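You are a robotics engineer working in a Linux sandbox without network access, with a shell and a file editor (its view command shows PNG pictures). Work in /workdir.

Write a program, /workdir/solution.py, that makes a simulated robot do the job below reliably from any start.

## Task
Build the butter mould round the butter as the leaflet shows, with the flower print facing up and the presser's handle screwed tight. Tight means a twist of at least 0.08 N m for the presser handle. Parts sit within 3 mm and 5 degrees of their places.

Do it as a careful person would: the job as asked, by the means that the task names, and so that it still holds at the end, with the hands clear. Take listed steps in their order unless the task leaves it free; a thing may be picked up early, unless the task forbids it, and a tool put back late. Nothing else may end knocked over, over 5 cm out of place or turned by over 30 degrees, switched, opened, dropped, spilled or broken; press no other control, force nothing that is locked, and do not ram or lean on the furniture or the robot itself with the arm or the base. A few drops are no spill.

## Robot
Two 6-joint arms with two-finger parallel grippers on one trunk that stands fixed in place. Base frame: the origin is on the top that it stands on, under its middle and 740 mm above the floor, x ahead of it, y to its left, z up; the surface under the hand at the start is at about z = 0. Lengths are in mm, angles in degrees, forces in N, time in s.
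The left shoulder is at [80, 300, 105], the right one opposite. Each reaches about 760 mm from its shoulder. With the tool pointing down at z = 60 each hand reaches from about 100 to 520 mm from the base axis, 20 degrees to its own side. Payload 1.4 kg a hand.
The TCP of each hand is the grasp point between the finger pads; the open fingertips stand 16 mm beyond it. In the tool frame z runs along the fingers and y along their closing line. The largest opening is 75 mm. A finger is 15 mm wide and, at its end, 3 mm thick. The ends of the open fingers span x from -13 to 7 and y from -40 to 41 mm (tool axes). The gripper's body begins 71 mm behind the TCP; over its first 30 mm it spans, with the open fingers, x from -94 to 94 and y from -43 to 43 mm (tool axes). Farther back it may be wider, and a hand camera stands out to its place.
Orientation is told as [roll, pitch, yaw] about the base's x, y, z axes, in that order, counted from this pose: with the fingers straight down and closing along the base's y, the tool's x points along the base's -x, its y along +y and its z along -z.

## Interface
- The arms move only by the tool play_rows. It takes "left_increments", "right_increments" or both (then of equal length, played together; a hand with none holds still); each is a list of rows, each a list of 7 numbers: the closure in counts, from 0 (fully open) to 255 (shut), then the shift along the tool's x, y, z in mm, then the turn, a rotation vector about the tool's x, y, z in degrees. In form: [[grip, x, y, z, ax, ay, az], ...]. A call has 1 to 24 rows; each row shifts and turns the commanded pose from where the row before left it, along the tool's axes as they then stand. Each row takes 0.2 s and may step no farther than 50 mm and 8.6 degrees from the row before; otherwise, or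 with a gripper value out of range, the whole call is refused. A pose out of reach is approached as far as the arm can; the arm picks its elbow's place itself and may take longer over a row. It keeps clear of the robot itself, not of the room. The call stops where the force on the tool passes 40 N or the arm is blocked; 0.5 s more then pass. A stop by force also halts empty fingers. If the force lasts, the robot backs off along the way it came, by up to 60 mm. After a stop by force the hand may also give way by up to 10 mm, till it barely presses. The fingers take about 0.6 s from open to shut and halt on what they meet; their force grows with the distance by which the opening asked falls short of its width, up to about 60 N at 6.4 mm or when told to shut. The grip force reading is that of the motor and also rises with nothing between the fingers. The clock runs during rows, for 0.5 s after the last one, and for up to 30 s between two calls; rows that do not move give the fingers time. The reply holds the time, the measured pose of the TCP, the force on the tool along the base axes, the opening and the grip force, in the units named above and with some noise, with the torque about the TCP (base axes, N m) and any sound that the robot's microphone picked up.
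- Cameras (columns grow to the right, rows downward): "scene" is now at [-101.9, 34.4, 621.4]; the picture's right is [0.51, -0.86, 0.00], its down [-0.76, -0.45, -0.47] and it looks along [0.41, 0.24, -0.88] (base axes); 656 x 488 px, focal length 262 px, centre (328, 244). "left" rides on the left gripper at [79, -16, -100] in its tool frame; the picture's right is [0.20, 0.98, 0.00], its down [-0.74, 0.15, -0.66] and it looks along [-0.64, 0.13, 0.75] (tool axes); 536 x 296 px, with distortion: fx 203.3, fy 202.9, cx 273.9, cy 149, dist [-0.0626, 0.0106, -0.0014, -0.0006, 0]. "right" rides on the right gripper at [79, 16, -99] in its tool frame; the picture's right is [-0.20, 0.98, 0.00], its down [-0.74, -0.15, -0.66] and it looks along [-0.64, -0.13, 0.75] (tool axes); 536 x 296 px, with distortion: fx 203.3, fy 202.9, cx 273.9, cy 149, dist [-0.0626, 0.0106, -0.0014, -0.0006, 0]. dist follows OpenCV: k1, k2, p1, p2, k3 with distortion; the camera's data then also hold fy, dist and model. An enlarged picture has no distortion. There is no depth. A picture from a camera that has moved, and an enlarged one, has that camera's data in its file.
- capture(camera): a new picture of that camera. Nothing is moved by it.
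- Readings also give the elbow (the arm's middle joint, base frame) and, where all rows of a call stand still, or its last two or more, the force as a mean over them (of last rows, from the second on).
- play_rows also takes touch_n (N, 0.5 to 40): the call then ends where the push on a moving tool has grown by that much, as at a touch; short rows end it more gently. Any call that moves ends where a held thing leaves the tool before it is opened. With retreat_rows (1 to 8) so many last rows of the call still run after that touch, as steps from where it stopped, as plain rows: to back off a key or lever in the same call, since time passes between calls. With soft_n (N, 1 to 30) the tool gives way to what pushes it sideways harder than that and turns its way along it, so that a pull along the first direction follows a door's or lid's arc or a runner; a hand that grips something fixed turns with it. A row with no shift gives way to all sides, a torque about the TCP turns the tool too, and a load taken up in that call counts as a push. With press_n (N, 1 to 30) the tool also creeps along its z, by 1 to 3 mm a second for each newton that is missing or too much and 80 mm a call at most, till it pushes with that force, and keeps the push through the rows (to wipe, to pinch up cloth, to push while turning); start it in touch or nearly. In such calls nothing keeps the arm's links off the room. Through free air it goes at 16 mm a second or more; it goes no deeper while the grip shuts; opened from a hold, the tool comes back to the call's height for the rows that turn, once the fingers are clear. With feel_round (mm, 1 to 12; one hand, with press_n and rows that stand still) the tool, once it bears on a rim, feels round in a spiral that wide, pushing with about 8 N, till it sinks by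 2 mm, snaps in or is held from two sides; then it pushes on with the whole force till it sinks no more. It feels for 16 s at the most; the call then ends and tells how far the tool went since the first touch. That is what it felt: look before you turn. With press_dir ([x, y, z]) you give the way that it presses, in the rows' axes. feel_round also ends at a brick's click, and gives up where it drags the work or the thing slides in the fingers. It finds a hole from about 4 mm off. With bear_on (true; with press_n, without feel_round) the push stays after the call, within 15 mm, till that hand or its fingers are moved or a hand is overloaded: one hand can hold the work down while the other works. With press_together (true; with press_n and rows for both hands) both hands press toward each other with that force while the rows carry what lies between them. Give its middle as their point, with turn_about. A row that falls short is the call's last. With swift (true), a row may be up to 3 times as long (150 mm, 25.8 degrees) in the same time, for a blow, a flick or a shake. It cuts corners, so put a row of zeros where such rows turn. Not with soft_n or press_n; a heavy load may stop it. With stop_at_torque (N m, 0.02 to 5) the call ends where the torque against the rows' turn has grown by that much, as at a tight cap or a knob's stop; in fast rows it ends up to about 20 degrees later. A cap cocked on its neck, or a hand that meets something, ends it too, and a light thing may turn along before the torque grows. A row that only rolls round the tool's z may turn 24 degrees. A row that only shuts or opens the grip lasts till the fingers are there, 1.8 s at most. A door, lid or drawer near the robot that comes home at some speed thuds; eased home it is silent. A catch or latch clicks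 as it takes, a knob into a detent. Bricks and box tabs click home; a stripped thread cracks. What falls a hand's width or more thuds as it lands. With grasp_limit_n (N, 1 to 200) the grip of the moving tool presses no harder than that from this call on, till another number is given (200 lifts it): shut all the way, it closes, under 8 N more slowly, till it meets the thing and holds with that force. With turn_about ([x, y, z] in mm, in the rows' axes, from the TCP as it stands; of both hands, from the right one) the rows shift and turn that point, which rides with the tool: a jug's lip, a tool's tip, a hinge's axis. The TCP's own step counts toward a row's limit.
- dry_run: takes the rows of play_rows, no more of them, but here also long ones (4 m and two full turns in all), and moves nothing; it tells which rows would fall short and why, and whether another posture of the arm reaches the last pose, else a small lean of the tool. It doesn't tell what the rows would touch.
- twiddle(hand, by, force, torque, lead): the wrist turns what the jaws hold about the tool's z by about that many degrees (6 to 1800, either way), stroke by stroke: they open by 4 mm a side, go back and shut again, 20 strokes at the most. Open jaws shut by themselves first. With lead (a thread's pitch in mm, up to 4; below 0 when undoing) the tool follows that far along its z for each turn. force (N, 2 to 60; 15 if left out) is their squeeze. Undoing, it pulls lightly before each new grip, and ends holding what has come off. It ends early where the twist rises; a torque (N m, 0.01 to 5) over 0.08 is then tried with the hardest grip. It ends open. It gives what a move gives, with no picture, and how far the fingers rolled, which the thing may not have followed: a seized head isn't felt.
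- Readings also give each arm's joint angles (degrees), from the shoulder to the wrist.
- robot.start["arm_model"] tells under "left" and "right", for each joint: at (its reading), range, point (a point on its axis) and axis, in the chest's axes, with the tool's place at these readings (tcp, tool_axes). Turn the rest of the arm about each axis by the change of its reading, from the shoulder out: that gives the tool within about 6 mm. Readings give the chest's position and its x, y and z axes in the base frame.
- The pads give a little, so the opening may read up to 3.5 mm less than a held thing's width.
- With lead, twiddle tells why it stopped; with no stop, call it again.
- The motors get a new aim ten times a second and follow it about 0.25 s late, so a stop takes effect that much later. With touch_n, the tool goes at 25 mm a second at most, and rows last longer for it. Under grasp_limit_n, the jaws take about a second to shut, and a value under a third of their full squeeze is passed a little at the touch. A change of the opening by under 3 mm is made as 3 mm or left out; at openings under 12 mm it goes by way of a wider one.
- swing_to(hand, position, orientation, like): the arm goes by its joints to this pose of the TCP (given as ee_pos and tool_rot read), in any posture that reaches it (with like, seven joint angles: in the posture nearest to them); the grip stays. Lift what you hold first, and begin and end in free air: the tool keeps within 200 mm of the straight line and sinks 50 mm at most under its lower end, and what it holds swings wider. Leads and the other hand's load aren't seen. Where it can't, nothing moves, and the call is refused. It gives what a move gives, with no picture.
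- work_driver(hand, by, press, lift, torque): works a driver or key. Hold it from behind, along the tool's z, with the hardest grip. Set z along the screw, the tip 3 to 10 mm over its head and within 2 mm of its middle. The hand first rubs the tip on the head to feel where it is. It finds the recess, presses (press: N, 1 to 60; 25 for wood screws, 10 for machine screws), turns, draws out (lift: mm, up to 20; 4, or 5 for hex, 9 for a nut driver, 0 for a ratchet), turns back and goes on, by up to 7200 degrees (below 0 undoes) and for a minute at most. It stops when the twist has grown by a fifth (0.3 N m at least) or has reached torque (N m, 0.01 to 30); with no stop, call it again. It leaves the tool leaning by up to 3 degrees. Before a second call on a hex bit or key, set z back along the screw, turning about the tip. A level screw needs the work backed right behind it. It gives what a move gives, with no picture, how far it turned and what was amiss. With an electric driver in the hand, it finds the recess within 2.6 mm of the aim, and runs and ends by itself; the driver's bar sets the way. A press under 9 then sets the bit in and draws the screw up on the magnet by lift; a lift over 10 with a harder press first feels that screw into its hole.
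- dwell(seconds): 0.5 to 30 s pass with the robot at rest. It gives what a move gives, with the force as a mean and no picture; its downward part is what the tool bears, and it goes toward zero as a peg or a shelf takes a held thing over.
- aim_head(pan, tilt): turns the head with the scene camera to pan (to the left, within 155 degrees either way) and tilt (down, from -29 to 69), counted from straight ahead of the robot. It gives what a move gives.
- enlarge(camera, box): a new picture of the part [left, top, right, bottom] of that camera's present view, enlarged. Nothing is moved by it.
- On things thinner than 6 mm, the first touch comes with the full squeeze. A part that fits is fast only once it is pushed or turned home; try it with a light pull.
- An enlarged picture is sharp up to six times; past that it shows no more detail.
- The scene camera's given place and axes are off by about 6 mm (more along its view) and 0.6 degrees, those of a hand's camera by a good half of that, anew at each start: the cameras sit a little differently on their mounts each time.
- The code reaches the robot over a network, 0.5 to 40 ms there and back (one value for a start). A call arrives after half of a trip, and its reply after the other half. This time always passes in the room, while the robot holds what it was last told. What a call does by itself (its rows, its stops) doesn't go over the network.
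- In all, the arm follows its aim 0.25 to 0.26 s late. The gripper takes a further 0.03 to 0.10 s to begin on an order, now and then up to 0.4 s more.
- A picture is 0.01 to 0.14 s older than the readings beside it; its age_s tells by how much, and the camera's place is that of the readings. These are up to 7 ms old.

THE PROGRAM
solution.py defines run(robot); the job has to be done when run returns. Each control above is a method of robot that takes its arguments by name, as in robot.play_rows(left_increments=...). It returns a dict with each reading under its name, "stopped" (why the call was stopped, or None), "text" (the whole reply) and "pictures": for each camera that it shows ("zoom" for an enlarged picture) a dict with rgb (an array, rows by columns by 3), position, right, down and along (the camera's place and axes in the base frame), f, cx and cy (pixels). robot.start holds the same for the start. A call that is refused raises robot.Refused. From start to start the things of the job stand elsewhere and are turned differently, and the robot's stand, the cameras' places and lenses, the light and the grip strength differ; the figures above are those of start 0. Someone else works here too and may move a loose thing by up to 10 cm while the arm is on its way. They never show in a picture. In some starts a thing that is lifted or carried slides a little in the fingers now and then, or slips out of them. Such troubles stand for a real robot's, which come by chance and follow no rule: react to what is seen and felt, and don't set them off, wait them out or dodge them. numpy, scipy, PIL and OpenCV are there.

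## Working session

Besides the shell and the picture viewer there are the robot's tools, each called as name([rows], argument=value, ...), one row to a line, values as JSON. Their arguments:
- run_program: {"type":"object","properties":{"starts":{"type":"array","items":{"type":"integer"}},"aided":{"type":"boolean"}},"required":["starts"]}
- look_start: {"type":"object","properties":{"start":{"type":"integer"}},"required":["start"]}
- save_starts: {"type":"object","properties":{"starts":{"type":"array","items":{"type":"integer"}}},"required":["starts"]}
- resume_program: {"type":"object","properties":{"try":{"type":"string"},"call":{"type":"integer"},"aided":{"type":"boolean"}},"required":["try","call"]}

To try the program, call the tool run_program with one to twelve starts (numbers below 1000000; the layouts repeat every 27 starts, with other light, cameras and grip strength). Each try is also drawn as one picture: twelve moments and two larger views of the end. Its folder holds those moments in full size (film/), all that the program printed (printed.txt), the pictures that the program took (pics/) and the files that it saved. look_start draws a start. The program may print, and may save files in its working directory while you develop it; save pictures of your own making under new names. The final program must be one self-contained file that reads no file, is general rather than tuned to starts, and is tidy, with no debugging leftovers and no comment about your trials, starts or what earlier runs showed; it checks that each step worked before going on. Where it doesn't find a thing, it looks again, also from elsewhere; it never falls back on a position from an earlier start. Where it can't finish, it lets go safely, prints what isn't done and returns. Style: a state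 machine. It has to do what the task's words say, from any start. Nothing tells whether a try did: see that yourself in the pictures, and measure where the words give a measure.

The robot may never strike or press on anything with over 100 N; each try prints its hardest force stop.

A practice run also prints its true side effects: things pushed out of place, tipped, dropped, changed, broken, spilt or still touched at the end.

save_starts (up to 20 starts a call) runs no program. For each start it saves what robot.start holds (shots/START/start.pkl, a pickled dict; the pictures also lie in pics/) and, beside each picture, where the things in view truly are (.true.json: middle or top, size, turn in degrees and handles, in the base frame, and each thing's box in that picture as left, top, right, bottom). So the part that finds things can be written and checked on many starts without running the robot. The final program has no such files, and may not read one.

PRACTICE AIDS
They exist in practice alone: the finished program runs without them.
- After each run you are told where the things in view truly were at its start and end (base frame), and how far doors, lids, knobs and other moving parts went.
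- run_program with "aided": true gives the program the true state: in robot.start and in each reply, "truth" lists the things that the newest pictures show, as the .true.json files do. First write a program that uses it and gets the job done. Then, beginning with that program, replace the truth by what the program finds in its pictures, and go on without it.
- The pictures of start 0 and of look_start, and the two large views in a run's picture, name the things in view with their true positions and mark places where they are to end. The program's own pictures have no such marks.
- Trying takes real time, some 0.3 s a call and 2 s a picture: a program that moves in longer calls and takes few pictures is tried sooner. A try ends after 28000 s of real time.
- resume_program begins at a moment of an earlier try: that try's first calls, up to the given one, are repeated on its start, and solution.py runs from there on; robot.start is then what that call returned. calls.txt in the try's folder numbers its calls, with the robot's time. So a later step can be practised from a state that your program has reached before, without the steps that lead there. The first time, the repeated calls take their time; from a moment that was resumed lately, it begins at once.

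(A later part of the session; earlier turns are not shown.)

```bash
cd /workdir; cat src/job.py
```

```text
# ---------------------------------------------------------------- the job

PARK = {"left": np.array([135.0, 55, 35, 28, 0, 0]), "right": np.array([-135.0, 55, 35, 28, 0, 0])}
OVERLOOK = [-15, 105, 78, 0]
OTHER = {"left": "right", "right": "left"}
HANDLE_SQUEEZE = 18.0
TIGHT = 0.11
PATIENCE = 12


class Job:
    """The state machine: each state is a method that returns the next state, or raises a Setback."""

    def __init__(self, robot):
        self.robot = robot
        self.arms = {side: Arm(robot, side) for side in MOUNT}
        self.world = World(self.arms, robot.start)
        self.eyes = Eyes(robot, self.world)
        self.filled, self.trued, self.failed, self.twists = {}, set(), [], []
        self.leg = self.source = self.intent = self.trouble = self.gates = None
        self.setbacks = self.moves = self.progress = self.nudges = 0

    def run(self, state):
        while state:
            mark(self, state)
            try:
                state = state()
            except (Setback, self.robot.Refused) as trouble:
                trace("SETBACK", trouble)
                print(f"A step has not worked: {trouble}.")
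                self.setbacks, self.trouble = self.setbacks + 1, trouble
                state = self.recover if self.setbacks < PATIENCE else self.give_up

    # ---- helpers

    @property
    def arm(self):
        return self.arms[self.leg.side]

    @property
    def kind(self):
        return kind_of(self.leg.name)

    def carrying(self):
        return self.leg is not None and self.leg.name in self.world.children(self.leg.side)

    def gripping(self):
        narrowest, width = 0.7 * self.leg.grip.width, self.leg.grip.width
        return narrowest < self.arm.reading("opening") < width + 2.5 and self.arm.reading("finger_force") > 1

    def balls(self, side):
        held = [np.c_[apply(self.world.value[n], skin(kind_of(n))[:, :3]), skin(kind_of(n))[:, 3]]
                for n in self.world.children(side) if kind_of(n) in BULK]
        return np.concatenate([hand_balls(side, self.arms[side].reading("opening")), *held])

    def travel(self, side, q, speed=1.0):
        arm = self.arms[side]
        path = find_path(self.world, side, arm.q, q, self.balls(side))
        trace("travel", side, q, "none" if path is None else len(path))
        if path is None:
            raise Setback(f"the {side} arm has no clear way")
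        arm.swing(path, speed)

    def rise(self, height):
        """Lift the hand, a little aside where the robot's body is in the way."""
        world, side = self.world, self.leg.side
        paths = [np.array([above(world, side, shift(*h * aside) @ world.pose(side), h) for h in np.linspace(3, height, 5)])
                 for aside in np.r_[[[0, 0]], circle(0, 0, 0.25, 8), circle(0, 0, 0.5, 8)]]
        self.arm.follow(max(paths, key=lambda qs: min(own_gap(side, qs[1:], self.balls(side)).min(), 8)), 0.3)

    def hover(self, tool, height, speed):
        """Go over a pose of the tool; a hand whose camera leans under it is drawn back, as far as there is room, to see below."""
        world, side = self.world, self.leg.side
        back = -tool[:2, 2] * (tool[2, 0] < -0.45)
        qs = np.array([above(world, side, shift(*distance * back) @ tool, height) for distance in (80, 55, 30, 0)])
        room = np.minimum(Room(world).clearance(side, qs, self.balls(side)).min(1), 15)
        self.travel(side, qs[np.argmax(room + 10 * np.minimum(np.r_[world.leeway(side, qs[:-1]), 2], 2))], speed)

    def parked(self, side):
        return np.abs(self.arms[side].q - PARK[side]).max() < 5

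    def park(self, side):
        if not self.parked(side):
            self.travel(side, PARK[side])

    def gauge(self, side):
        """Before an arm's first work, learn how far its readings are off from a look over the table, or else at the largest thing."""
        eyes = self.eyes
        places = [eyes.middle(name) for name in eyes.landmarks() if side not in self.trued]
        offsets = sorted((place - MOUNT[side] for place in places), key=lambda offset: not 240 < np.linalg.norm(offset) < 555)
        postures = [np.r_[np.clip(np.degrees(np.arctan2(y, x)), -60, 60), OVERLOOK, 0] for x, y, _ in offsets[:4]]
        for q in postures + [lookout(self.world, [side], place, 0)[1] for place in places[:1]]:
            self.travel(side, q)
            if eyes.true_up(eyes.snap(side)):
                break
        self.trued.add(side)

    def seat(self, goal):
        """A part's place, going by how the mould really stands."""
        world, T = self.world, PLACES[goal]
        if kind_of(goal) in ("end", "yoke", "presser"):
            a, b = (apply(world.value[self.filled[side]] @ inv(PLACES[side]), [T[0, 3], PLACES[side][1, 3], 93])
                    for side in ("side A", "side B"))
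            skew = np.degrees((b[0] - a[0]) / 64) if goal != "presser" else 0
            T = flat(*((a + b) / 2)[:2], skew) @ shift(-T[0, 3]) @ T
        if goal == "handle":
            return world.pose("presser") @ shift(z=BULK["presser"][2])
        return world.pose("base") @ T

    def target(self):
        return self.seat(self.leg.goal) @ self.leg.place if self.leg.goal else self.leg.place

    def misplacement(self):
        """Shift and turn of the part from its target, in the target's axes."""
        return untwist(inv(self.target()) @ self.world.pose(self.leg.name))

    def pick_posture(self, height):
        """The posture that is this far back from the grip, along the fingers' way in."""
        leg, part = self.leg, self.source @ self.leg.spin
        way, skew = way_in(self.kind, part, leg.grip.T)[0], SKEW_OUT.get(self.kind) if np.isfinite(leg.grip.drop) else None
        return entering(self.world, leg.side, skew, shift(*height * (way - UP)) @ part, leg.grip.T, height)[0]

    def place_posture(self, height, offset=np.eye(4)):
        leg, skew = self.leg, SKEW_IN.get(self.kind) if self.leg.goal else None
        return entering(self.world, leg.side, skew, self.target() @ offset, inv(self.world.value[leg.name]), height)[0]

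    def descend(self, height, speed):
        """Go to this height over the next gate, a side board at a slant that keeps it off the butter; tells how far off it ends."""
        gate, aside = self.gates[0], (height - 3) * (self.kind == "side")
        self.arm.follow([self.place_posture(gate + height, shift(y=aside))], speed, free=gate == GATES[self.kind][0])
        trace("  fk ", self.misplacement(), self.arm.aim - self.arm.q)
        return np.linalg.norm((self.misplacement()[:3] - [0, aside, gate + height]) * [1, 1, 0.3])

    def floor(self):
        """The height over its place at which a part is let go, so that the fingers touch nothing below."""
        leg = self.leg
        tips = apply(inv(self.world.value[leg.name]), hand_balls(leg.side, leg.grip.width)[:TIPS, :3])
        deeper = BULK[self.kind][2] - leg.grip.depth - tips[:, 2].min()
        return np.clip(leg.grip.drop + deeper * (leg.grip.drop > 1), 0, max(GATES[self.kind][-1] - 3, 0))

    def watch(self):
        """Look at the carried part and the mould together, as a whole and close up."""
        leg, eyes = self.leg, self.eyes
        if not self.gripping():
            raise Setback(f"the {leg.name} has left the fingers")
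        views = eyes.views(leg.side, leg.name)
        if leg.goal:
            eyes.note_mould(views)
        eyes.note_held(views, leg.name)
        show(self, views, "watch")
        trace("watch", self.misplacement(), "in hand", untwist(self.world.value[leg.name] @ leg.spin @ leg.grip.T))

    def see_flower(self, views):
        """A print plate that is taken to lie the right way up has to show its flower."""
        T = self.world.pose(self.leg.name)
        if self.kind == "plate" and T[2, 2] > 0.9 and not any(flowered(view, T) for view in views):
            self.eyes.lose(self.leg.name)
            raise Setback("the plate lies flower down")

    def close(self):
        """Grip firmly, but the butter with only a few newtons; once it has fallen, it may lie with its height between the fingers."""
        arm = self.arm
        if self.kind != "butter":
            return arm.shut(HANDLE_SQUEEZE if self.kind == "handle" else 200)
        widest = BULK["butter"][2] if "butter" in self.eyes.fallen else self.leg.grip.width
        for width in np.arange(widest, self.leg.grip.width - 1, -0.3):
            arm.nip(width)
            trace("butter", width, arm.reading("opening"), arm.reading("finger_force"))
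            if arm.reading("finger_force") > 2.8:
                break

    def astray(self, goal, name):
        """How far a part is from a place, as a share of what the job allows; a side board has to be upright for the yokes."""
        kind, middle = kind_of(name), shift(z=BULK[kind_of(name)][2] / 2)
        T = inv(PLACES[goal] @ middle) @ self.world.value[name] @ middle
        off = min((untwist(T @ turn("z", spin)) for spin in SPINS.get(kind, [0, 180])), key=np.linalg.norm)
        trace("  off", name, off) if np.linalg.norm(off) < 20 else 0
        return max(np.linalg.norm(off[:3]) / 3, np.linalg.norm(off[3:]) / (3 if kind == "side" else 5))

    def take_stock(self):
        """Which places are filled, going by where the parts were last seen; what is shut in by later parts has to stay."""
        world = self.world
        filled = {goal: name for goal, name in self.filled.items() if name in world.value and shut_in(world, name)}
        for goal in PLACES:
            allowed = (0.5 if goal == "butter" and "side" not in map(kind_of, world.children("base")) else 1) * (1 + self.setbacks / 10)
            for name in world.children("base"):
                if kind_of(name) == kind_of(goal) and self.astray(goal, name) < allowed:
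                    filled[goal] = name
        self.filled = filled

    # ---- states: getting ready

    def wake(self):
        """Raise each hand, find its camera's true place by its fingers, and swing the arm out of the head's view."""
        for side, arm in self.arms.items():
            raised = np.array([-np.sign(MOUNT[side][1]) * 10, -5, 85, 20, 0, 0])
            arm.swing([arm.q - [0, 35, 0, 0, 0, 0], raised])
            for opening in (75, 25):
                arm.open(opening)
                self.eyes.note(self.eyes.snap(side), side, tries=4, least=(0.3, 0))
            trace("lens", side, untwist(inv(self.eyes.mount[side]) @ self.world.value[side + " camera"]))
            arm.swing([np.r_[PARK[side][0], raised[1:]], PARK[side]])
        return self.survey

    def survey(self):
        for side in MOUNT:
            self.park(side)
        self.eyes.survey()
        self.take_stock()
        return self.choose

    def choose(self):
        """Plan the next move for the first step of the leaflet that is not done."""
        world = self.world
        wanting = [goal for goal in PLACES if goal not in self.filled]
        if not wanting:
            return self.finish
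        kind = kind_of(wanting[0])
        names = [n for n in world.things() if kind_of(n) == kind and n not in self.filled.values()]
        names, held = [n for n in names if world.parent[n] == "base"] or names, None
        if self.carrying():
            names, held = [self.leg.name], self.leg.grip._replace(T=inv(world.value[self.leg.name]))
        elif self.eyes.missing():
            return self.rummage
        if not names or "base" not in world.value:
            return self.scout
        goals = {goal: self.seat(goal) for goal in wanting if kind_of(goal) == kind}
        leg = choose_leg(world, names, goals, self.leg and self.leg.side, self.eyes.bare, self.failed, held)
        self.moves += 1
        if leg is None or self.moves > 3 * PATIENCE:
            raise Setback(f"the hands cannot bring the {kind} to its place")
        self.leg = leg._replace(place=inv(goals[leg.goal]) @ leg.place) if leg.goal else leg
        trace("LEG", leg.name, leg.side, leg.goal, "lean", np.degrees(np.arctan2(-leg.grip.T[2, 0], -leg.grip.T[2, 2])), leg.grip.T[:3, 3], leg.cost, leg.place[:3, 3], leg.grip.width)
        if held:
            return self.carry
        if not self.parked(OTHER[leg.side]):
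            self.park(OTHER[leg.side])
        return self.approach if leg.side in self.trued else self.true_up

    def true_up(self):
        self.gauge(self.leg.side)
        return self.choose

    # ---- states: moving a part

    def approach(self):
        """Bring the hand over the part and find it with the hand's camera."""
        leg, world = self.leg, self.world
        self.source = world.pose(leg.name)
        self.intent = self.pick_posture(0)
        way, sunk = way_in(self.kind, self.source @ leg.spin, leg.grip.T)
        self.arm.open(leg.grip.width + leg.grip.slack)
        self.hover(shift(*sunk * way) @ self.source @ leg.spin @ leg.grip.T, 70, 1.0)
        view = self.eyes.snap(leg.side)
        found = self.eyes.take_in(view, leg.name) or self.eyes.take_in(self.eyes.close_up(leg.name), leg.name)
        show(self, view, "approach")
        if not found:
            self.eyes.lose(leg.name, self.setbacks > 0)
            raise Setback(f"the {leg.name} is gone")
        moved = untwist(inv(self.source) @ world.pose(leg.name))
        if np.abs(moved).max() > 15:
            raise Setback(f"the {leg.name} has been moved")
        return self.grasp

    def grasp(self):
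        """Look again from close by, come down round the part, grip it and lift it clear."""
        leg, world, arm, kind = self.leg, self.world, self.arm, self.kind
        self.source = world.pose(leg.name)
        sunk = way_in(kind, self.source @ leg.spin, leg.grip.T)[1]
        self.travel(leg.side, self.pick_posture(sunk + 12), 0.7)
        views = [self.eyes.snap(leg.side), self.eyes.snap(leg.side, apply(self.source @ leg.spin, leg.grip.T[:3, 3]), 80)]
        seen = self.eyes.recheck(views, leg.name, [(world.value[leg.name], spread([4, 3, 2.5, 1, 1, 2]), 0.1)], 1)
        show(self, views, "grasp")
        if not seen:
            raise Setback(f"the {leg.name} is not under the hand")
        hemmed_in = "end" in map(kind_of, world.children("base")) and self.setbacks < 3
        if leg.goal and kind == "side" and np.abs(self.misplacement()[:3]).max() < (12 if hemmed_in else 3):
            return self.straighten
        self.source = world.pose(leg.name)
        self.see_flower(views)
        arm.settle(self.pick_posture(sunk + 8), 3)
        arm.follow([self.pick_posture(h) for h in np.linspace(sunk + 3, 3, 4)], 0.3)
        arm.settle(self.pick_posture(0.7), 2)
        off = untwist(inv(world.pose(leg.side)) @ self.source @ leg.spin @ leg.grip.T)
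        self.close()
        trace("grasp", off, arm.reading("opening"), arm.reading("finger_force"))
        if not self.gripping():
            arm.open(leg.grip.width + leg.grip.slack)
            raise Setback(f"the fingers missed the {leg.name}")
        lift, on_stud = max(entry_of(world, leg.name) + CLEAR, 20), world.parent[leg.name] == "presser"
< truncated lines 293-302 >
...s."""
        leg, world, arm = self.leg, self.world, self.arm
        self.source = self.target()
        arm.open(50)
        arm.follow([self.pick_posture(h) for h in np.linspace(leg.grip.depth + 10, 4, 5)], 0.2)
        arm.open(0, 12, 4)
        world.put(leg.name, inv(world.pose(leg.side)) @ self.source, seated("side"), leg.side)
        return self.release

    def carry(self):
        leg, world, kind = self.leg, self.world, self.kind
        self.gates = list(GATES[kind]) if leg.goal else [0]
        self.intent = self.place_posture(leg.grip.drop if leg.goal else 0)
        aside = shift(y=20) if leg.goal and kind == "side" else np.eye(4)
        self.hover(self.target() @ aside @ inv(world.value[leg.name]), self.gates[0] + 35, 0.7)
        if not self.gripping():
            raise Setback(f"the {leg.name} has left the fingers")
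        view, expected = self.eyes.snap(leg.side), self.target()
        if leg.goal and not (self.eyes.take_in(view, "base") or self.eyes.take_in(self.eyes.close_up("base"), "base")):
            raise Setback("the base is not under the hand")
        show(self, view, "carry")
        if np.abs(untwist(inv(expected) @ self.target())).max() > 15:
            raise Setback("the base has been moved")
        if not leg.goal:
            return self.set_down
        self.descend(14, 0.4)
        return self.line_up

    def set_down(self):
        arm = self.arm
        arm.follow([self.place_posture(12)], 0.4)
        self.watch()
        arm.follow([self.place_posture(h) for h in (6, 2)], 0.15)
        arm.follow([self.place_posture(-2)], 0.08, free=False)
        trace("down", self.misplacement())
        return self.release

    def line_up(self):
        """Come down to just over the next gate, by sight."""
        self.watch()
        for height in (7, 3, 3, 3, 3):
            for _ in range(3):
                if self.descend(height, 0.1) < 0.2 * height:
                    break
            self.watch()
            if height == 3 and np.hypot(*self.misplacement()[:2]) < 0.9:
                break
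        return self.release if self.kind == "butter" else self.push

    def push(self):
        """Press the part lightly through the gate, feeling round if it bears on the rim."""
        leg, arm, gate = self.leg, self.arm, self.gates[0]
        depth, through = max(gate - 7, self.floor() - 2), max(gate - 2.5, self.floor() + 1.5)
        bias = np.zeros(2)
        for size in (0, 1.0, 2.0, 3.0):
            if size:
                phases = np.arange(21) * np.pi / 3
                heights = gate + np.interp(phases, [2, 10], [2.5, -3.5])
                arm.play(arm.leading([self.place_posture(h, shift(*bias + size * np.sin([a / 3, a]))) for h, a in zip(heights, phases)]))
            arm.follow([self.place_posture(h, shift(*bias)) for h in np.linspace(gate + (-3.5 if size else 1), depth, 3)], 0.06, free=False)
            trace("pushed", size, self.misplacement(), arm.reading("force"))
            if self.misplacement()[2] > through:
                bias = np.clip(bias - 0.7 * self.misplacement()[:2], -2, 2)
                self.watch()
            if self.misplacement()[2] <= through:
                break
        else:
            raise Setback(f"the {leg.name} does not go in")
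        self.gates.pop(0)
        if self.kind == "handle":
            self.twists = []
            return self.screw
        floor = self.gates[0] + 10 if self.gates else self.floor()
        if depth > floor:
            arm.follow([self.place_posture(h) for h in np.linspace(depth, floor, 6)], 0.2, free=False)
        if self.gates:
            return self.line_up
        self.watch()
        return self.level if self.kind == "end" else self.release

    def level(self):
        """An end board is let go low enough not to jolt the sides, yet with the fingertips over the butter."""
        height = self.floor() + 0.7
        for spare in (2, 3, 9, 9):
            excess = self.misplacement()[2] - self.floor()
            trace("level", excess, self.floor(), self.misplacement())
            if -0.5 < excess < spare:
                break
            height -= np.clip(excess - 0.7, -3, 3) / 3
            self.arm.follow([self.place_posture(height)], 0.06, free=False)
        return self.release

    def release(self):
        leg, world, arm, kind = self.leg, self.world, self.arm, self.kind
        hold, T = inv(world.value[leg.name]), world.pose(leg.name)
        x, y, _, _, _, yaw = self.misplacement() * (kind == "butter")
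        if kind != "butter":
            arm.relax()
            trace("  relaxed", untwist(inv(T) @ world.pose(leg.name))[:3])
            arm.shut(8)
        arm.open(leg.grip.width + 3.5, force=8)
        trace("  opened", untwist(inv(T) @ world.pose(leg.name))[:3], arm.reading("opening"))
        arm.open(leg.grip.width + (7 if leg.grip.width < 20 and leg.goal else min(leg.grip.slack, 14)))
        if leg.goal:
            world.put(leg.name, inv(world.pose("base")) @ self.target() @ flat(x, y, yaw), seated(kind), "base")
        else:
            self.eyes.stand(leg.name, shift(*(T - leg.place)[:2, 3]) @ leg.place, (3, 3, 3))
        skew, (way, sunk) = SKEW_IN.get(kind) if leg.goal else None, way_in(kind, T, hold)
        arm.follow([entering(world, leg.side, skew, shift(*h * (way - UP) * (not leg.goal)) @ T, hold, h)[0]
                    for h in np.linspace(2, sunk + 10, 4)], 0.25)
        return self.check

    def check(self):
        """See from two heights that the part sits where it belongs, and that those before it still do."""
        leg, world, eyes, seen = self.leg, self.world, self.eyes, set()
        for height in (0, 55):
            if height:
                self.rise(height)
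            views = eyes.views(leg.side, leg.name, 90 + height)
            if leg.goal:
                seen |= eyes.note_mould(views, leg.name)
            elif eyes.weigh(views, leg.name, 1) > 0.4:
                seen.add(leg.name)
            show(self, views, "check")
        if leg.goal == "butter":
            self.park(leg.side)
            eyes.refit(eyes.close_up("butter"), "butter")
        trace("CHECK", leg.name, leg.name in seen, self.misplacement())
        gone = [name for name in (world.children("base") if leg.goal else [leg.name]) if name not in seen]
        for name in gone:
            eyes.lose(name)
        if gone:
            raise Setback(f"the {gone[0]} is not where it was put")
        self.see_flower(views[:2])
        self.take_stock()
        if leg.goal and leg.goal not in self.filled:
            raise Setback(f"the {leg.name} does not sit right")
        if len(self.filled) > self.progress:
            self.progress, self.setbacks, self.moves, self.failed = len(self.filled), 0, 0, []
        return self.choose

    # ---- states: the handle

    def tight(self):
        """Whether the twist has risen clearly over that of free turning, in each of the last two steps and over the last four."""
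        rise = [reading - min(np.median(self.twists), 0.09) for reading in self.twists[-4:]]
        return len(rise) > 1 and min(rise[-2:]) > TIGHT and sum(rise) > 4 * TIGHT

    def screw(self):
        """Turn the handle clockwise round the mould's middle, step by step, as far as the wrist goes or till it is tight."""
        world, arm, side = self.world, self.arm, self.leg.side
        height, axis = self.misplacement()[2], apply(world.pose("base"), PLACES["handle"][:3, 3])
        tool = pose(self.target()[:3, :3], axis + (height + (-2.5 if height > 8 else 0.5)) * UP) @ inv(world.value["handle"])
        for _ in range(2):
            arm.follow([world.joints_for(side, tool)], 0.1, free=False)
        for angle in range(10, screw_sweep(world, side, about(axis, -10) @ tool, axis, 1.5) + 11, 10):
            arm.play(arm.leading(world.joints_for(side, about(axis, [5 - angle, -angle]) @ tool)), slipping=True)
            self.twists.append(arm.reading("torque")[2])
            if self.tight():
                break
        trace("stroke", height, len(self.twists), np.int_(100 * np.array(self.twists[-8:])), arm.reading("force"), arm.reading("finger_force"), (world.pose("handle")[:3, 3] - axis))
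        arm.relax()
        arm.open(72)
        world.put("handle", shift(z=BULK["presser"][2] + height), spread([0.3, 0.3, 1.5, 1, 1, 0]), "presser")
        world.put("presser", PLACES["presser"], spread([1.5, 1.2, 0.2, 0.3, 0.3, 1.5]), "base")
        return self.regrip

    def regrip(self):
        """Swing the open fingers back round the handle, see how it sits, and grip it anew unless it is tight and central."""
        world, eyes, arm, side = self.world, self.eyes, self.arm, self.leg.side
        spins, grips = turn("z", np.arange(0, 360, 10.0)), [grip for grip in GRIPS["handle"] if grip.T[2, 2] < -0.7]
        stud, axis = self.seat("handle"), self.seat("handle")[:3, 3]
        tools = stud @ shift(z=self.misplacement()[2]) @ spins[:, None] @ np.array([grip.T for grip in grips])
        k, g = np.unravel_index((screw_sweep(world, side, tools, axis) - 250 * tools[..., 2, 2]).argmax(), tools.shape[:2])
        now = world.pose(side)
        back = wrap(yaw_of(tools[k, g]) - yaw_of(now) - 90) + 90
        path = [about(axis, back * t) @ blend(now, about(axis, -back) @ tools[k, g], t) for t in np.linspace(0.1, 1, 10)]
        arm.follow(world.joints_for(side, np.array(path)), 0.8)
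        views = eyes.views(side, "handle", 90)
        eyes.note_mould(views, "presser")
        seen = eyes.weigh(views, "handle", 1) > 0.35
        show(self, views, "regrip")
        if not seen:
            eyes.lose("handle")
            raise Setback("the handle has come off the stud")
        self.leg = self.leg._replace(grip=grips[g], spin=np.eye(4), place=spins[k])
        height, aside = self.misplacement()[2], np.hypot(*world.value["presser"][:2, 3])
        trace("regrip", height, "lean", np.degrees(np.arccos(-grips[g].T[2, 2])), back, self.tight(), untwist(world.value["presser"]))
        if self.tight() and height < 2.5:
            self.nudges += 1
            if aside < 1.6 + 0.3 * self.nudges:
                self.filled["handle"] = "handle"
                self.rise(45)
                return self.choose
        elif self.tight() or len(self.twists) > 250:
            self.twists = []
            raise Setback("the handle does not screw down")
        arm.settle(world.joints_for(side, self.target() @ shift(z=height) @ grips[g].T), 1.5)
        off = untwist(inv(world.pose(side)) @ self.target() @ shift(z=height) @ grips[g].T)
        self.close()
        world.put("handle", twist(off * [1, 0, 1, 0, 1, 0]) @ inv(grips[g].T), spread([0.5] * 6), side)
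        return self.screw

    # ---- states: after a setback, and the end

    def recover(self):
        """Get the hand clear, take stock of what it holds, and doubt what has been seen."""
        leg, world = self.leg, self.world
        if leg is None:
            return self.survey
        if self.intent is not None:
            self.failed.append((leg.side, self.intent))
            self.intent = None
        if self.carrying() and not self.gripping():
            self.eyes.lose(leg.name)
        if not self.carrying() and self.arm.reading("opening") > 4 and self.arm.reading("finger_force") > 1:
            self.arm.open(self.arm.reading("opening") + 8, 3, 8)
        world.loosen(leg.side, spread(2 * SLACK))
        self.arm.unlearn()
        if self.setbacks % 4 == 3 and not self.carrying():
            world.unsettle(leg.side)
            self.trued.discard(leg.side)
        if world.pose(leg.side)[2, 3] < 230 and not self.parked(leg.side):
            self.rise(50)
        return self.choose if self.carrying() else self.survey

    def rummage(self):
        """Find a part that has fallen, however it lies: with the head and, from two sides, with a hand."""
        world, eyes, name = self.world, self.eyes, self.eyes.missing()[0]
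        (place, reach), span = eyes.lost[name], 2 * BULK[kind_of(name)][0]
        eyes.widen(name)
        for side in MOUNT:
            self.park(side)
        clues, hunch = [eyes.clues(eyes.snap("scene", place, 2 * reach + span), name)], place
        seats = [world.pose("base") @ T for goal, T in PLACES.items() if kind_of(goal) == kind_of(name) and "base" in world.value]
        for look in range(3):
            poses = Rummage(world, kind_of(name), clues, hunch, 90 if look else reach).poses(seats)
            hunch, before = (poses[0] @ centre(kind_of(name)))[:3, 3], hunch
            trace("RUMMAGE", name, look, hunch)
            if look and np.linalg.norm(hunch - before) < 60 * look:
                break
            side, clues = lookout(world, MOUNT, hunch, 0)[0], clues[:1]
            self.park(OTHER[side])
            self.gauge(side)
            self.arms[side].open(75)
            for aside in (-70, 70):
                self.travel(*lookout(world, [side], hunch, aside))
                clues.append(eyes.clues(eyes.snap(side), name))
        views = [eyes.snap(side), eyes.snap(side, hunch, span + 70)]
        found = eyes.adopt(views, name, poses)
        show(self, views[1], "rummage")
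        if not found:
            raise Setback(f"the {name} is not to be found")
        self.take_stock()
        return self.choose

    def scout(self):
        """Look for what is missing from elsewhere: with each hand, and with the head as the arms move out of its way."""
        world, eyes = self.world, self.eyes
        known = len(world.value)
        for side in MOUNT:
            self.park(OTHER[side])
            self.gauge(side)
            for heading in np.sign(MOUNT[side][1]) * np.array([110, 60, 10, -40]):
                self.travel(side, np.r_[heading, OVERLOOK, (75, 0, -75)[self.setbacks % 3]])
                for view in (eyes.snap("scene"), eyes.anchor(eyes.snap(side))):
                    eyes.discover(view, self.setbacks > 0)
                if len(world.value) > known:
                    return self.survey
        raise Setback("a part is nowhere in sight")

    def finish(self):
        for side in MOUNT:
            self.park(side)
        print("The mould is built and its handle is tight.")

    def give_up(self):
        """Put back what is held, take the hands away and tell what is not done."""
        print(f"Not done: {', '.join(goal for goal in PLACES if goal not in self.filled) or 'parking'} ({self.trouble}).")
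        steps = []
        if self.carrying() and self.gripping():
            if np.abs(self.misplacement()[:3]).max() > 15:
                self.leg = self.leg._replace(goal=None, place=self.source)
                steps += [self.carry, self.set_down]
            steps += [self.arm.touch_down, self.release]
        for step in steps + [partial(self.park, side) for side in MOUNT]:
            with suppress(Setback, self.robot.Refused):
                step()


def run(robot):
    job = Job(robot)
    job.run(job.wake)
```

```bash
cd /workdir; cat src/rummage.py; cut -c1-150 runs/083_start333/calls.txt | grep -n "twiddle\|stop_at_torque" | head -40
```

```text
# ---------------------------------------------------------------- finding a part that lies any way

ROUGH = {**SHAPES, "handle": Shape().lathe("dark", HANDLE_PROFILE, facets=12),
         **{kind: Shape().block(colour, box) for kind, colour, box in (("plate", "pale", (-54, 54, -25, 25, 0, 12)),
            ("presser", "pale", (-54, 54, -25, 25, 0, 15)), ("butter", "butter", (-51, 51, -22.5, 22.5, 1, 47)))}}
LOOKS = {"table": "table", "hand": "table", "base": "wood", "pale": "wood", "dark": "clay", "hollow": "clay",
         "brass": "wood", "butter": "yellow", "white": "white"}
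FLIPS = np.array([np.eye(4), turn("x", 180), turn("y", 180), turn("z", 180)])
SLANTS = 12


def lookalikes(kind):
    """The moves about a part's middle that leave its outline about the same."""
    return np.array([np.eye(4), *(shift(x, 0, z) @ turn("y", 90) for x in (-5, 5) for z in (-5, 5))]) if kind == "end" else FLIPS


class Clues:
    """The colour and the edges in a view that the known things do not account for."""

    def __init__(self, world, view, kind):
        self.T, self.f, self.centre, self.size = world.pose(view.camera), view.f, view.centre, view.size
        view.T, (width, height) = self.T, view.size
        known, maps = world.surroundings(view, []), colour_maps(view)
        rays = view.rays(grid(np.arange(1, height + 1, 3), np.arange(1, width + 1, 3), [0])[:, 1::-1])
        cast = np.concatenate([np.c_[known.cast(self.T[:3, 3], part)] for part in np.array_split(rays, 40)])
        cast = cast.reshape(-(-height // 3), -1, 4).repeat(3, 0).repeat(3, 1)[:height, :width]
        self.depth = cv2.dilate(cast[..., 0].astype(np.float32), np.ones((5, 5), np.uint8))
        expected = sum(maps[look] * (cast[..., 1] == TINT[colour][0]) for colour, look in LOOKS.items())
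        own = maps[next(look for colour, look in LOOKS.items() if TINT[colour][0] == ROUGH[kind].tints[0, 0])]
        printed = cover(view, [apply(world.pose(n), corners(n)) for n in world.things() if n == "leaflet"]) > 0
        self.gain = np.where(printed, own - 1, own - expected).astype(np.float32)
        self.distances = self.edge_distances(world, view, printed)

    @staticmethod
    def edge_distances(world, view, printed):
        """For faint and for strong edges of each slant: how many pixels it is to the nearest."""
        soft = cv2.GaussianBlur(view.colour, (0, 0), 0.9)
        gx, gy = cv2.Sobel(soft, -1, 1, 0), cv2.Sobel(soft, -1, 0, 1)
        slant = np.arctan2(2 * (gx * gy).sum(2), (gx * gx - gy * gy).sum(2)) / 2
        edges = [cv2.Canny(gx.astype(np.int16), gy.astype(np.int16), low, 1.5 * low, L2gradient=True) > 0 for low in (22, 55)]
        taken = np.tile(np.uint8(printed), (SLANTS, 1, 1))
        for name in world.things():
            s = Samples(world.shape(name), world.pose(name), view, world.surroundings(view, [name]), 3.0)
            for pixel, (x, y), scale in zip(s.pixels.round().astype(int).tolist(), s.normals, s.scale):
                for k in np.arange(-1, 2) + round(np.arctan2(y, x) / np.pi * SLANTS):
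                    cv2.circle(taken[k % SLANTS], pixel, int(2 + scale), 1, -1)
        ruled_out = [taken[k] | (np.abs(wrap(slant / np.pi * SLANTS - k, SLANTS)) > 0.9) for k in range(SLANTS)]
        return np.array([[cv2.distanceTransform(out | ~e, cv2.DIST_L2, 3) for out in ruled_out] for e in edges]).reshape(2, -1)

    def seen(self, points):
        """The pixels of points in the camera's axes, and whether nothing known hides them."""
        depth = np.maximum(points[:, 2], 20)
        column, row = ((points[:, a] / depth * self.f + self.centre[a] + 0.5).astype(np.int32) for a in (0, 1))
        inside = (column >= 0) & (column < self.size[0]) & (row >= 0) & (row < self.size[1])
        pixel = (row * self.size[0] + column) * inside
        return pixel, inside & (self.depth.take(pixel) > depth - 5)


class Rummage:
    """A random search for the poses of a part that best account for the clues in several views."""

    def __init__(self, world, kind, clues, place, reach):
        self.kind, self.clues, self.place, self.reach, self.random = kind, clues, place, reach, np.random.default_rng(0)
        shape = ROUGH[kind].moved(inv(centre(kind)))
        lengths = np.linalg.norm(shape.edges[:, 1] - shape.edges[:, 0], axis=1)
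        counts = np.ceil(lengths / lengths.sum() * 50).astype(int)
        a, b, self.n1, self.n2 = shape.edges.repeat(counts, 0).transpose(1, 0, 2).astype(np.float32)
        along = np.concatenate([(np.arange(n) + 0.5) / n for n in counts]).astype(np.float32)
        self.points, self.creased = a + (b - a) * along[:, None], shape.creased.repeat(counts)
        self.pieces = (b - a) / np.float32(counts.repeat(counts)[:, None] * 2 * np.ptp(corners(kind), axis=0).sum())
        self.inner = self.points - 3.5 * (self.n1 + self.n2) / np.linalg.norm(self.n1 + self.n2, axis=1, keepdims=True)
        self.corner, sky = place[:2] - reach - 120, np.r_[place[:2], 1e5]
        steps = np.arange(0, 2 * reach + 240, 3)
        known = Shape.joined([world.shape(n).moved(world.pose(n)) for n in world.things()])
        self.heights = np.array([1e5 * (1 - np.minimum(known.cast(sky, grid([x], steps + self.corner[1], [0]) - sky)[0], 1))
                                 for x in steps + self.corner[0]], np.float32)

    def hovering(self, poses):
        """How far the part would sink till it meets something."""
        x, y, z = np.moveaxis(apply(poses, self.inner), 2, 0)
        i, j = (np.clip((v - c) / 3 + 0.5, 0, len(self.heights) - 1).astype(int) for v, c in zip((x, y), self.corner))
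        return (z - self.heights[i, j]).min(1) - 3

    def scores(self, poses, blur):
        if len(poses) > 2000:
            return np.concatenate([self.scores(part, blur) for part in np.array_split(poses, len(poses) // 1000)])
        total = -0.1 * np.minimum(np.abs(self.hovering(poses)) / 12, 1)
        for clues in self.clues:
            T = (inv(clues.T) @ poses).astype(np.float32)
            R, t = T[:, :3, :3], T[:, :3, 3:]
            pixel, seen = clues.seen(R @ self.inner.T + t)
            colour = (clues.gain.take(pixel) * seen).mean(1)
            points, pieces, eye = R @ self.points.T + t, R @ self.pieces.T, -(t * R).sum(1)
            front1, front2 = (eye @ n.T > (self.points * n).sum(1) for n in (self.n1, self.n2))
            pixel, seen = clues.seen(points)
            dx, dy = (pieces[:, a] - pieces[:, 2] * points[:, a] / points[:, 2] for a in (0, 1))
            slant = np.rint(np.arctan2(-dx, dy) * np.float32(SLANTS / np.pi)).astype(np.int32) % SLANTS
            misses = clues.distances.take(pixel + slant * clues.gain.size, 1) / (1 + np.float32(blur * clues.f) / np.abs(points[:, 2]))
            met = (1 / (1 + misses * misses)).mean(0) - 0.3
            edges = (met * np.hypot(dx, dy) * (seen & ((front1 != front2) | (self.creased & front1)))).sum(1)
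            total += (0.5 * colour + edges) / len(self.clues)
        return total

    def seeds(self, count):
        """Poses with a face or an edge down, most of them over clues of the part's colour."""
        random = self.random
        poses = np.tile(np.eye(4), (count, 1, 1))
        poses[:, :3, :3] = random.choice(Rotation.create_group("O").as_matrix(), count)
        poses = turn("z", random.uniform(0, 360, count)) @ turn("x", random.uniform(-45, 45, count) * (random.random(count) < 0.6)) @ poses
        places = self.place * [1, 1, 0] + random.uniform([-self.reach, -self.reach, 3], [self.reach, self.reach, 90], (count, 3))
        odds = np.zeros(count)
        for clues in self.clues:
            pixel, seen = clues.seen(apply(inv(clues.T), places))
            odds += 4 * clues.gain.take(pixel) * seen / len(self.clues)
        places = random.choice(places, count, p=np.exp(odds) / np.exp(odds).sum())
        poses[:, :3, 3] = places - (poses[:, :3, :3] @ random.choice(self.inner, count)[..., None])[..., 0] * random.random((count, 1))
        poses[:, 2, 3] -= np.where(random.random(count) < 0.7, self.hovering(poses), apply(poses, self.points)[..., 2].min(1))
        return poses

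    def poses(self, hunches):
        """The best poses, best first, from random ones and these hunches."""
        poses, size = np.r_[self.seeds(60000), np.reshape(hunches, (-1, 4, 4)) @ centre(self.kind)], np.ptp(self.points, axis=0)
        lever = np.sqrt(size @ size - size * size) / 2
        for blur, keep, rounds in ((6, 2500, 12), (4, 600, 40), (2, 120, 100), (1, 30, 150)):
            scores = self.scores(poses, blur)
            poses, scores = poses[np.argsort(-scores)[:keep]], -np.sort(-scores)[:keep]
            for _ in range(rounds):
                steps = self.random.normal(0, blur, (keep, 6)) * self.random.choice([0, 0, 0.4, 1, 2.5], (keep, 6))
                moves = np.tile(np.eye(4), (keep, 1, 1))
                moves[:, :3, :3], moves[:, :3, 3] = Rotation.from_rotvec(steps[:, 3:] / lever).as_matrix(), steps[:, :3]
                flipping = self.random.random(keep) < 0.2
                moves[flipping] = self.random.choice(lookalikes(self.kind), flipping.sum())
                trials = poses @ moves
                gains = self.scores(trials, blur) - scores
                poses[gains > 0], scores = trials[gains > 0], scores + np.maximum(gains, 0)
        return poses[np.argsort(-scores)] @ inv(centre(self.kind))
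```

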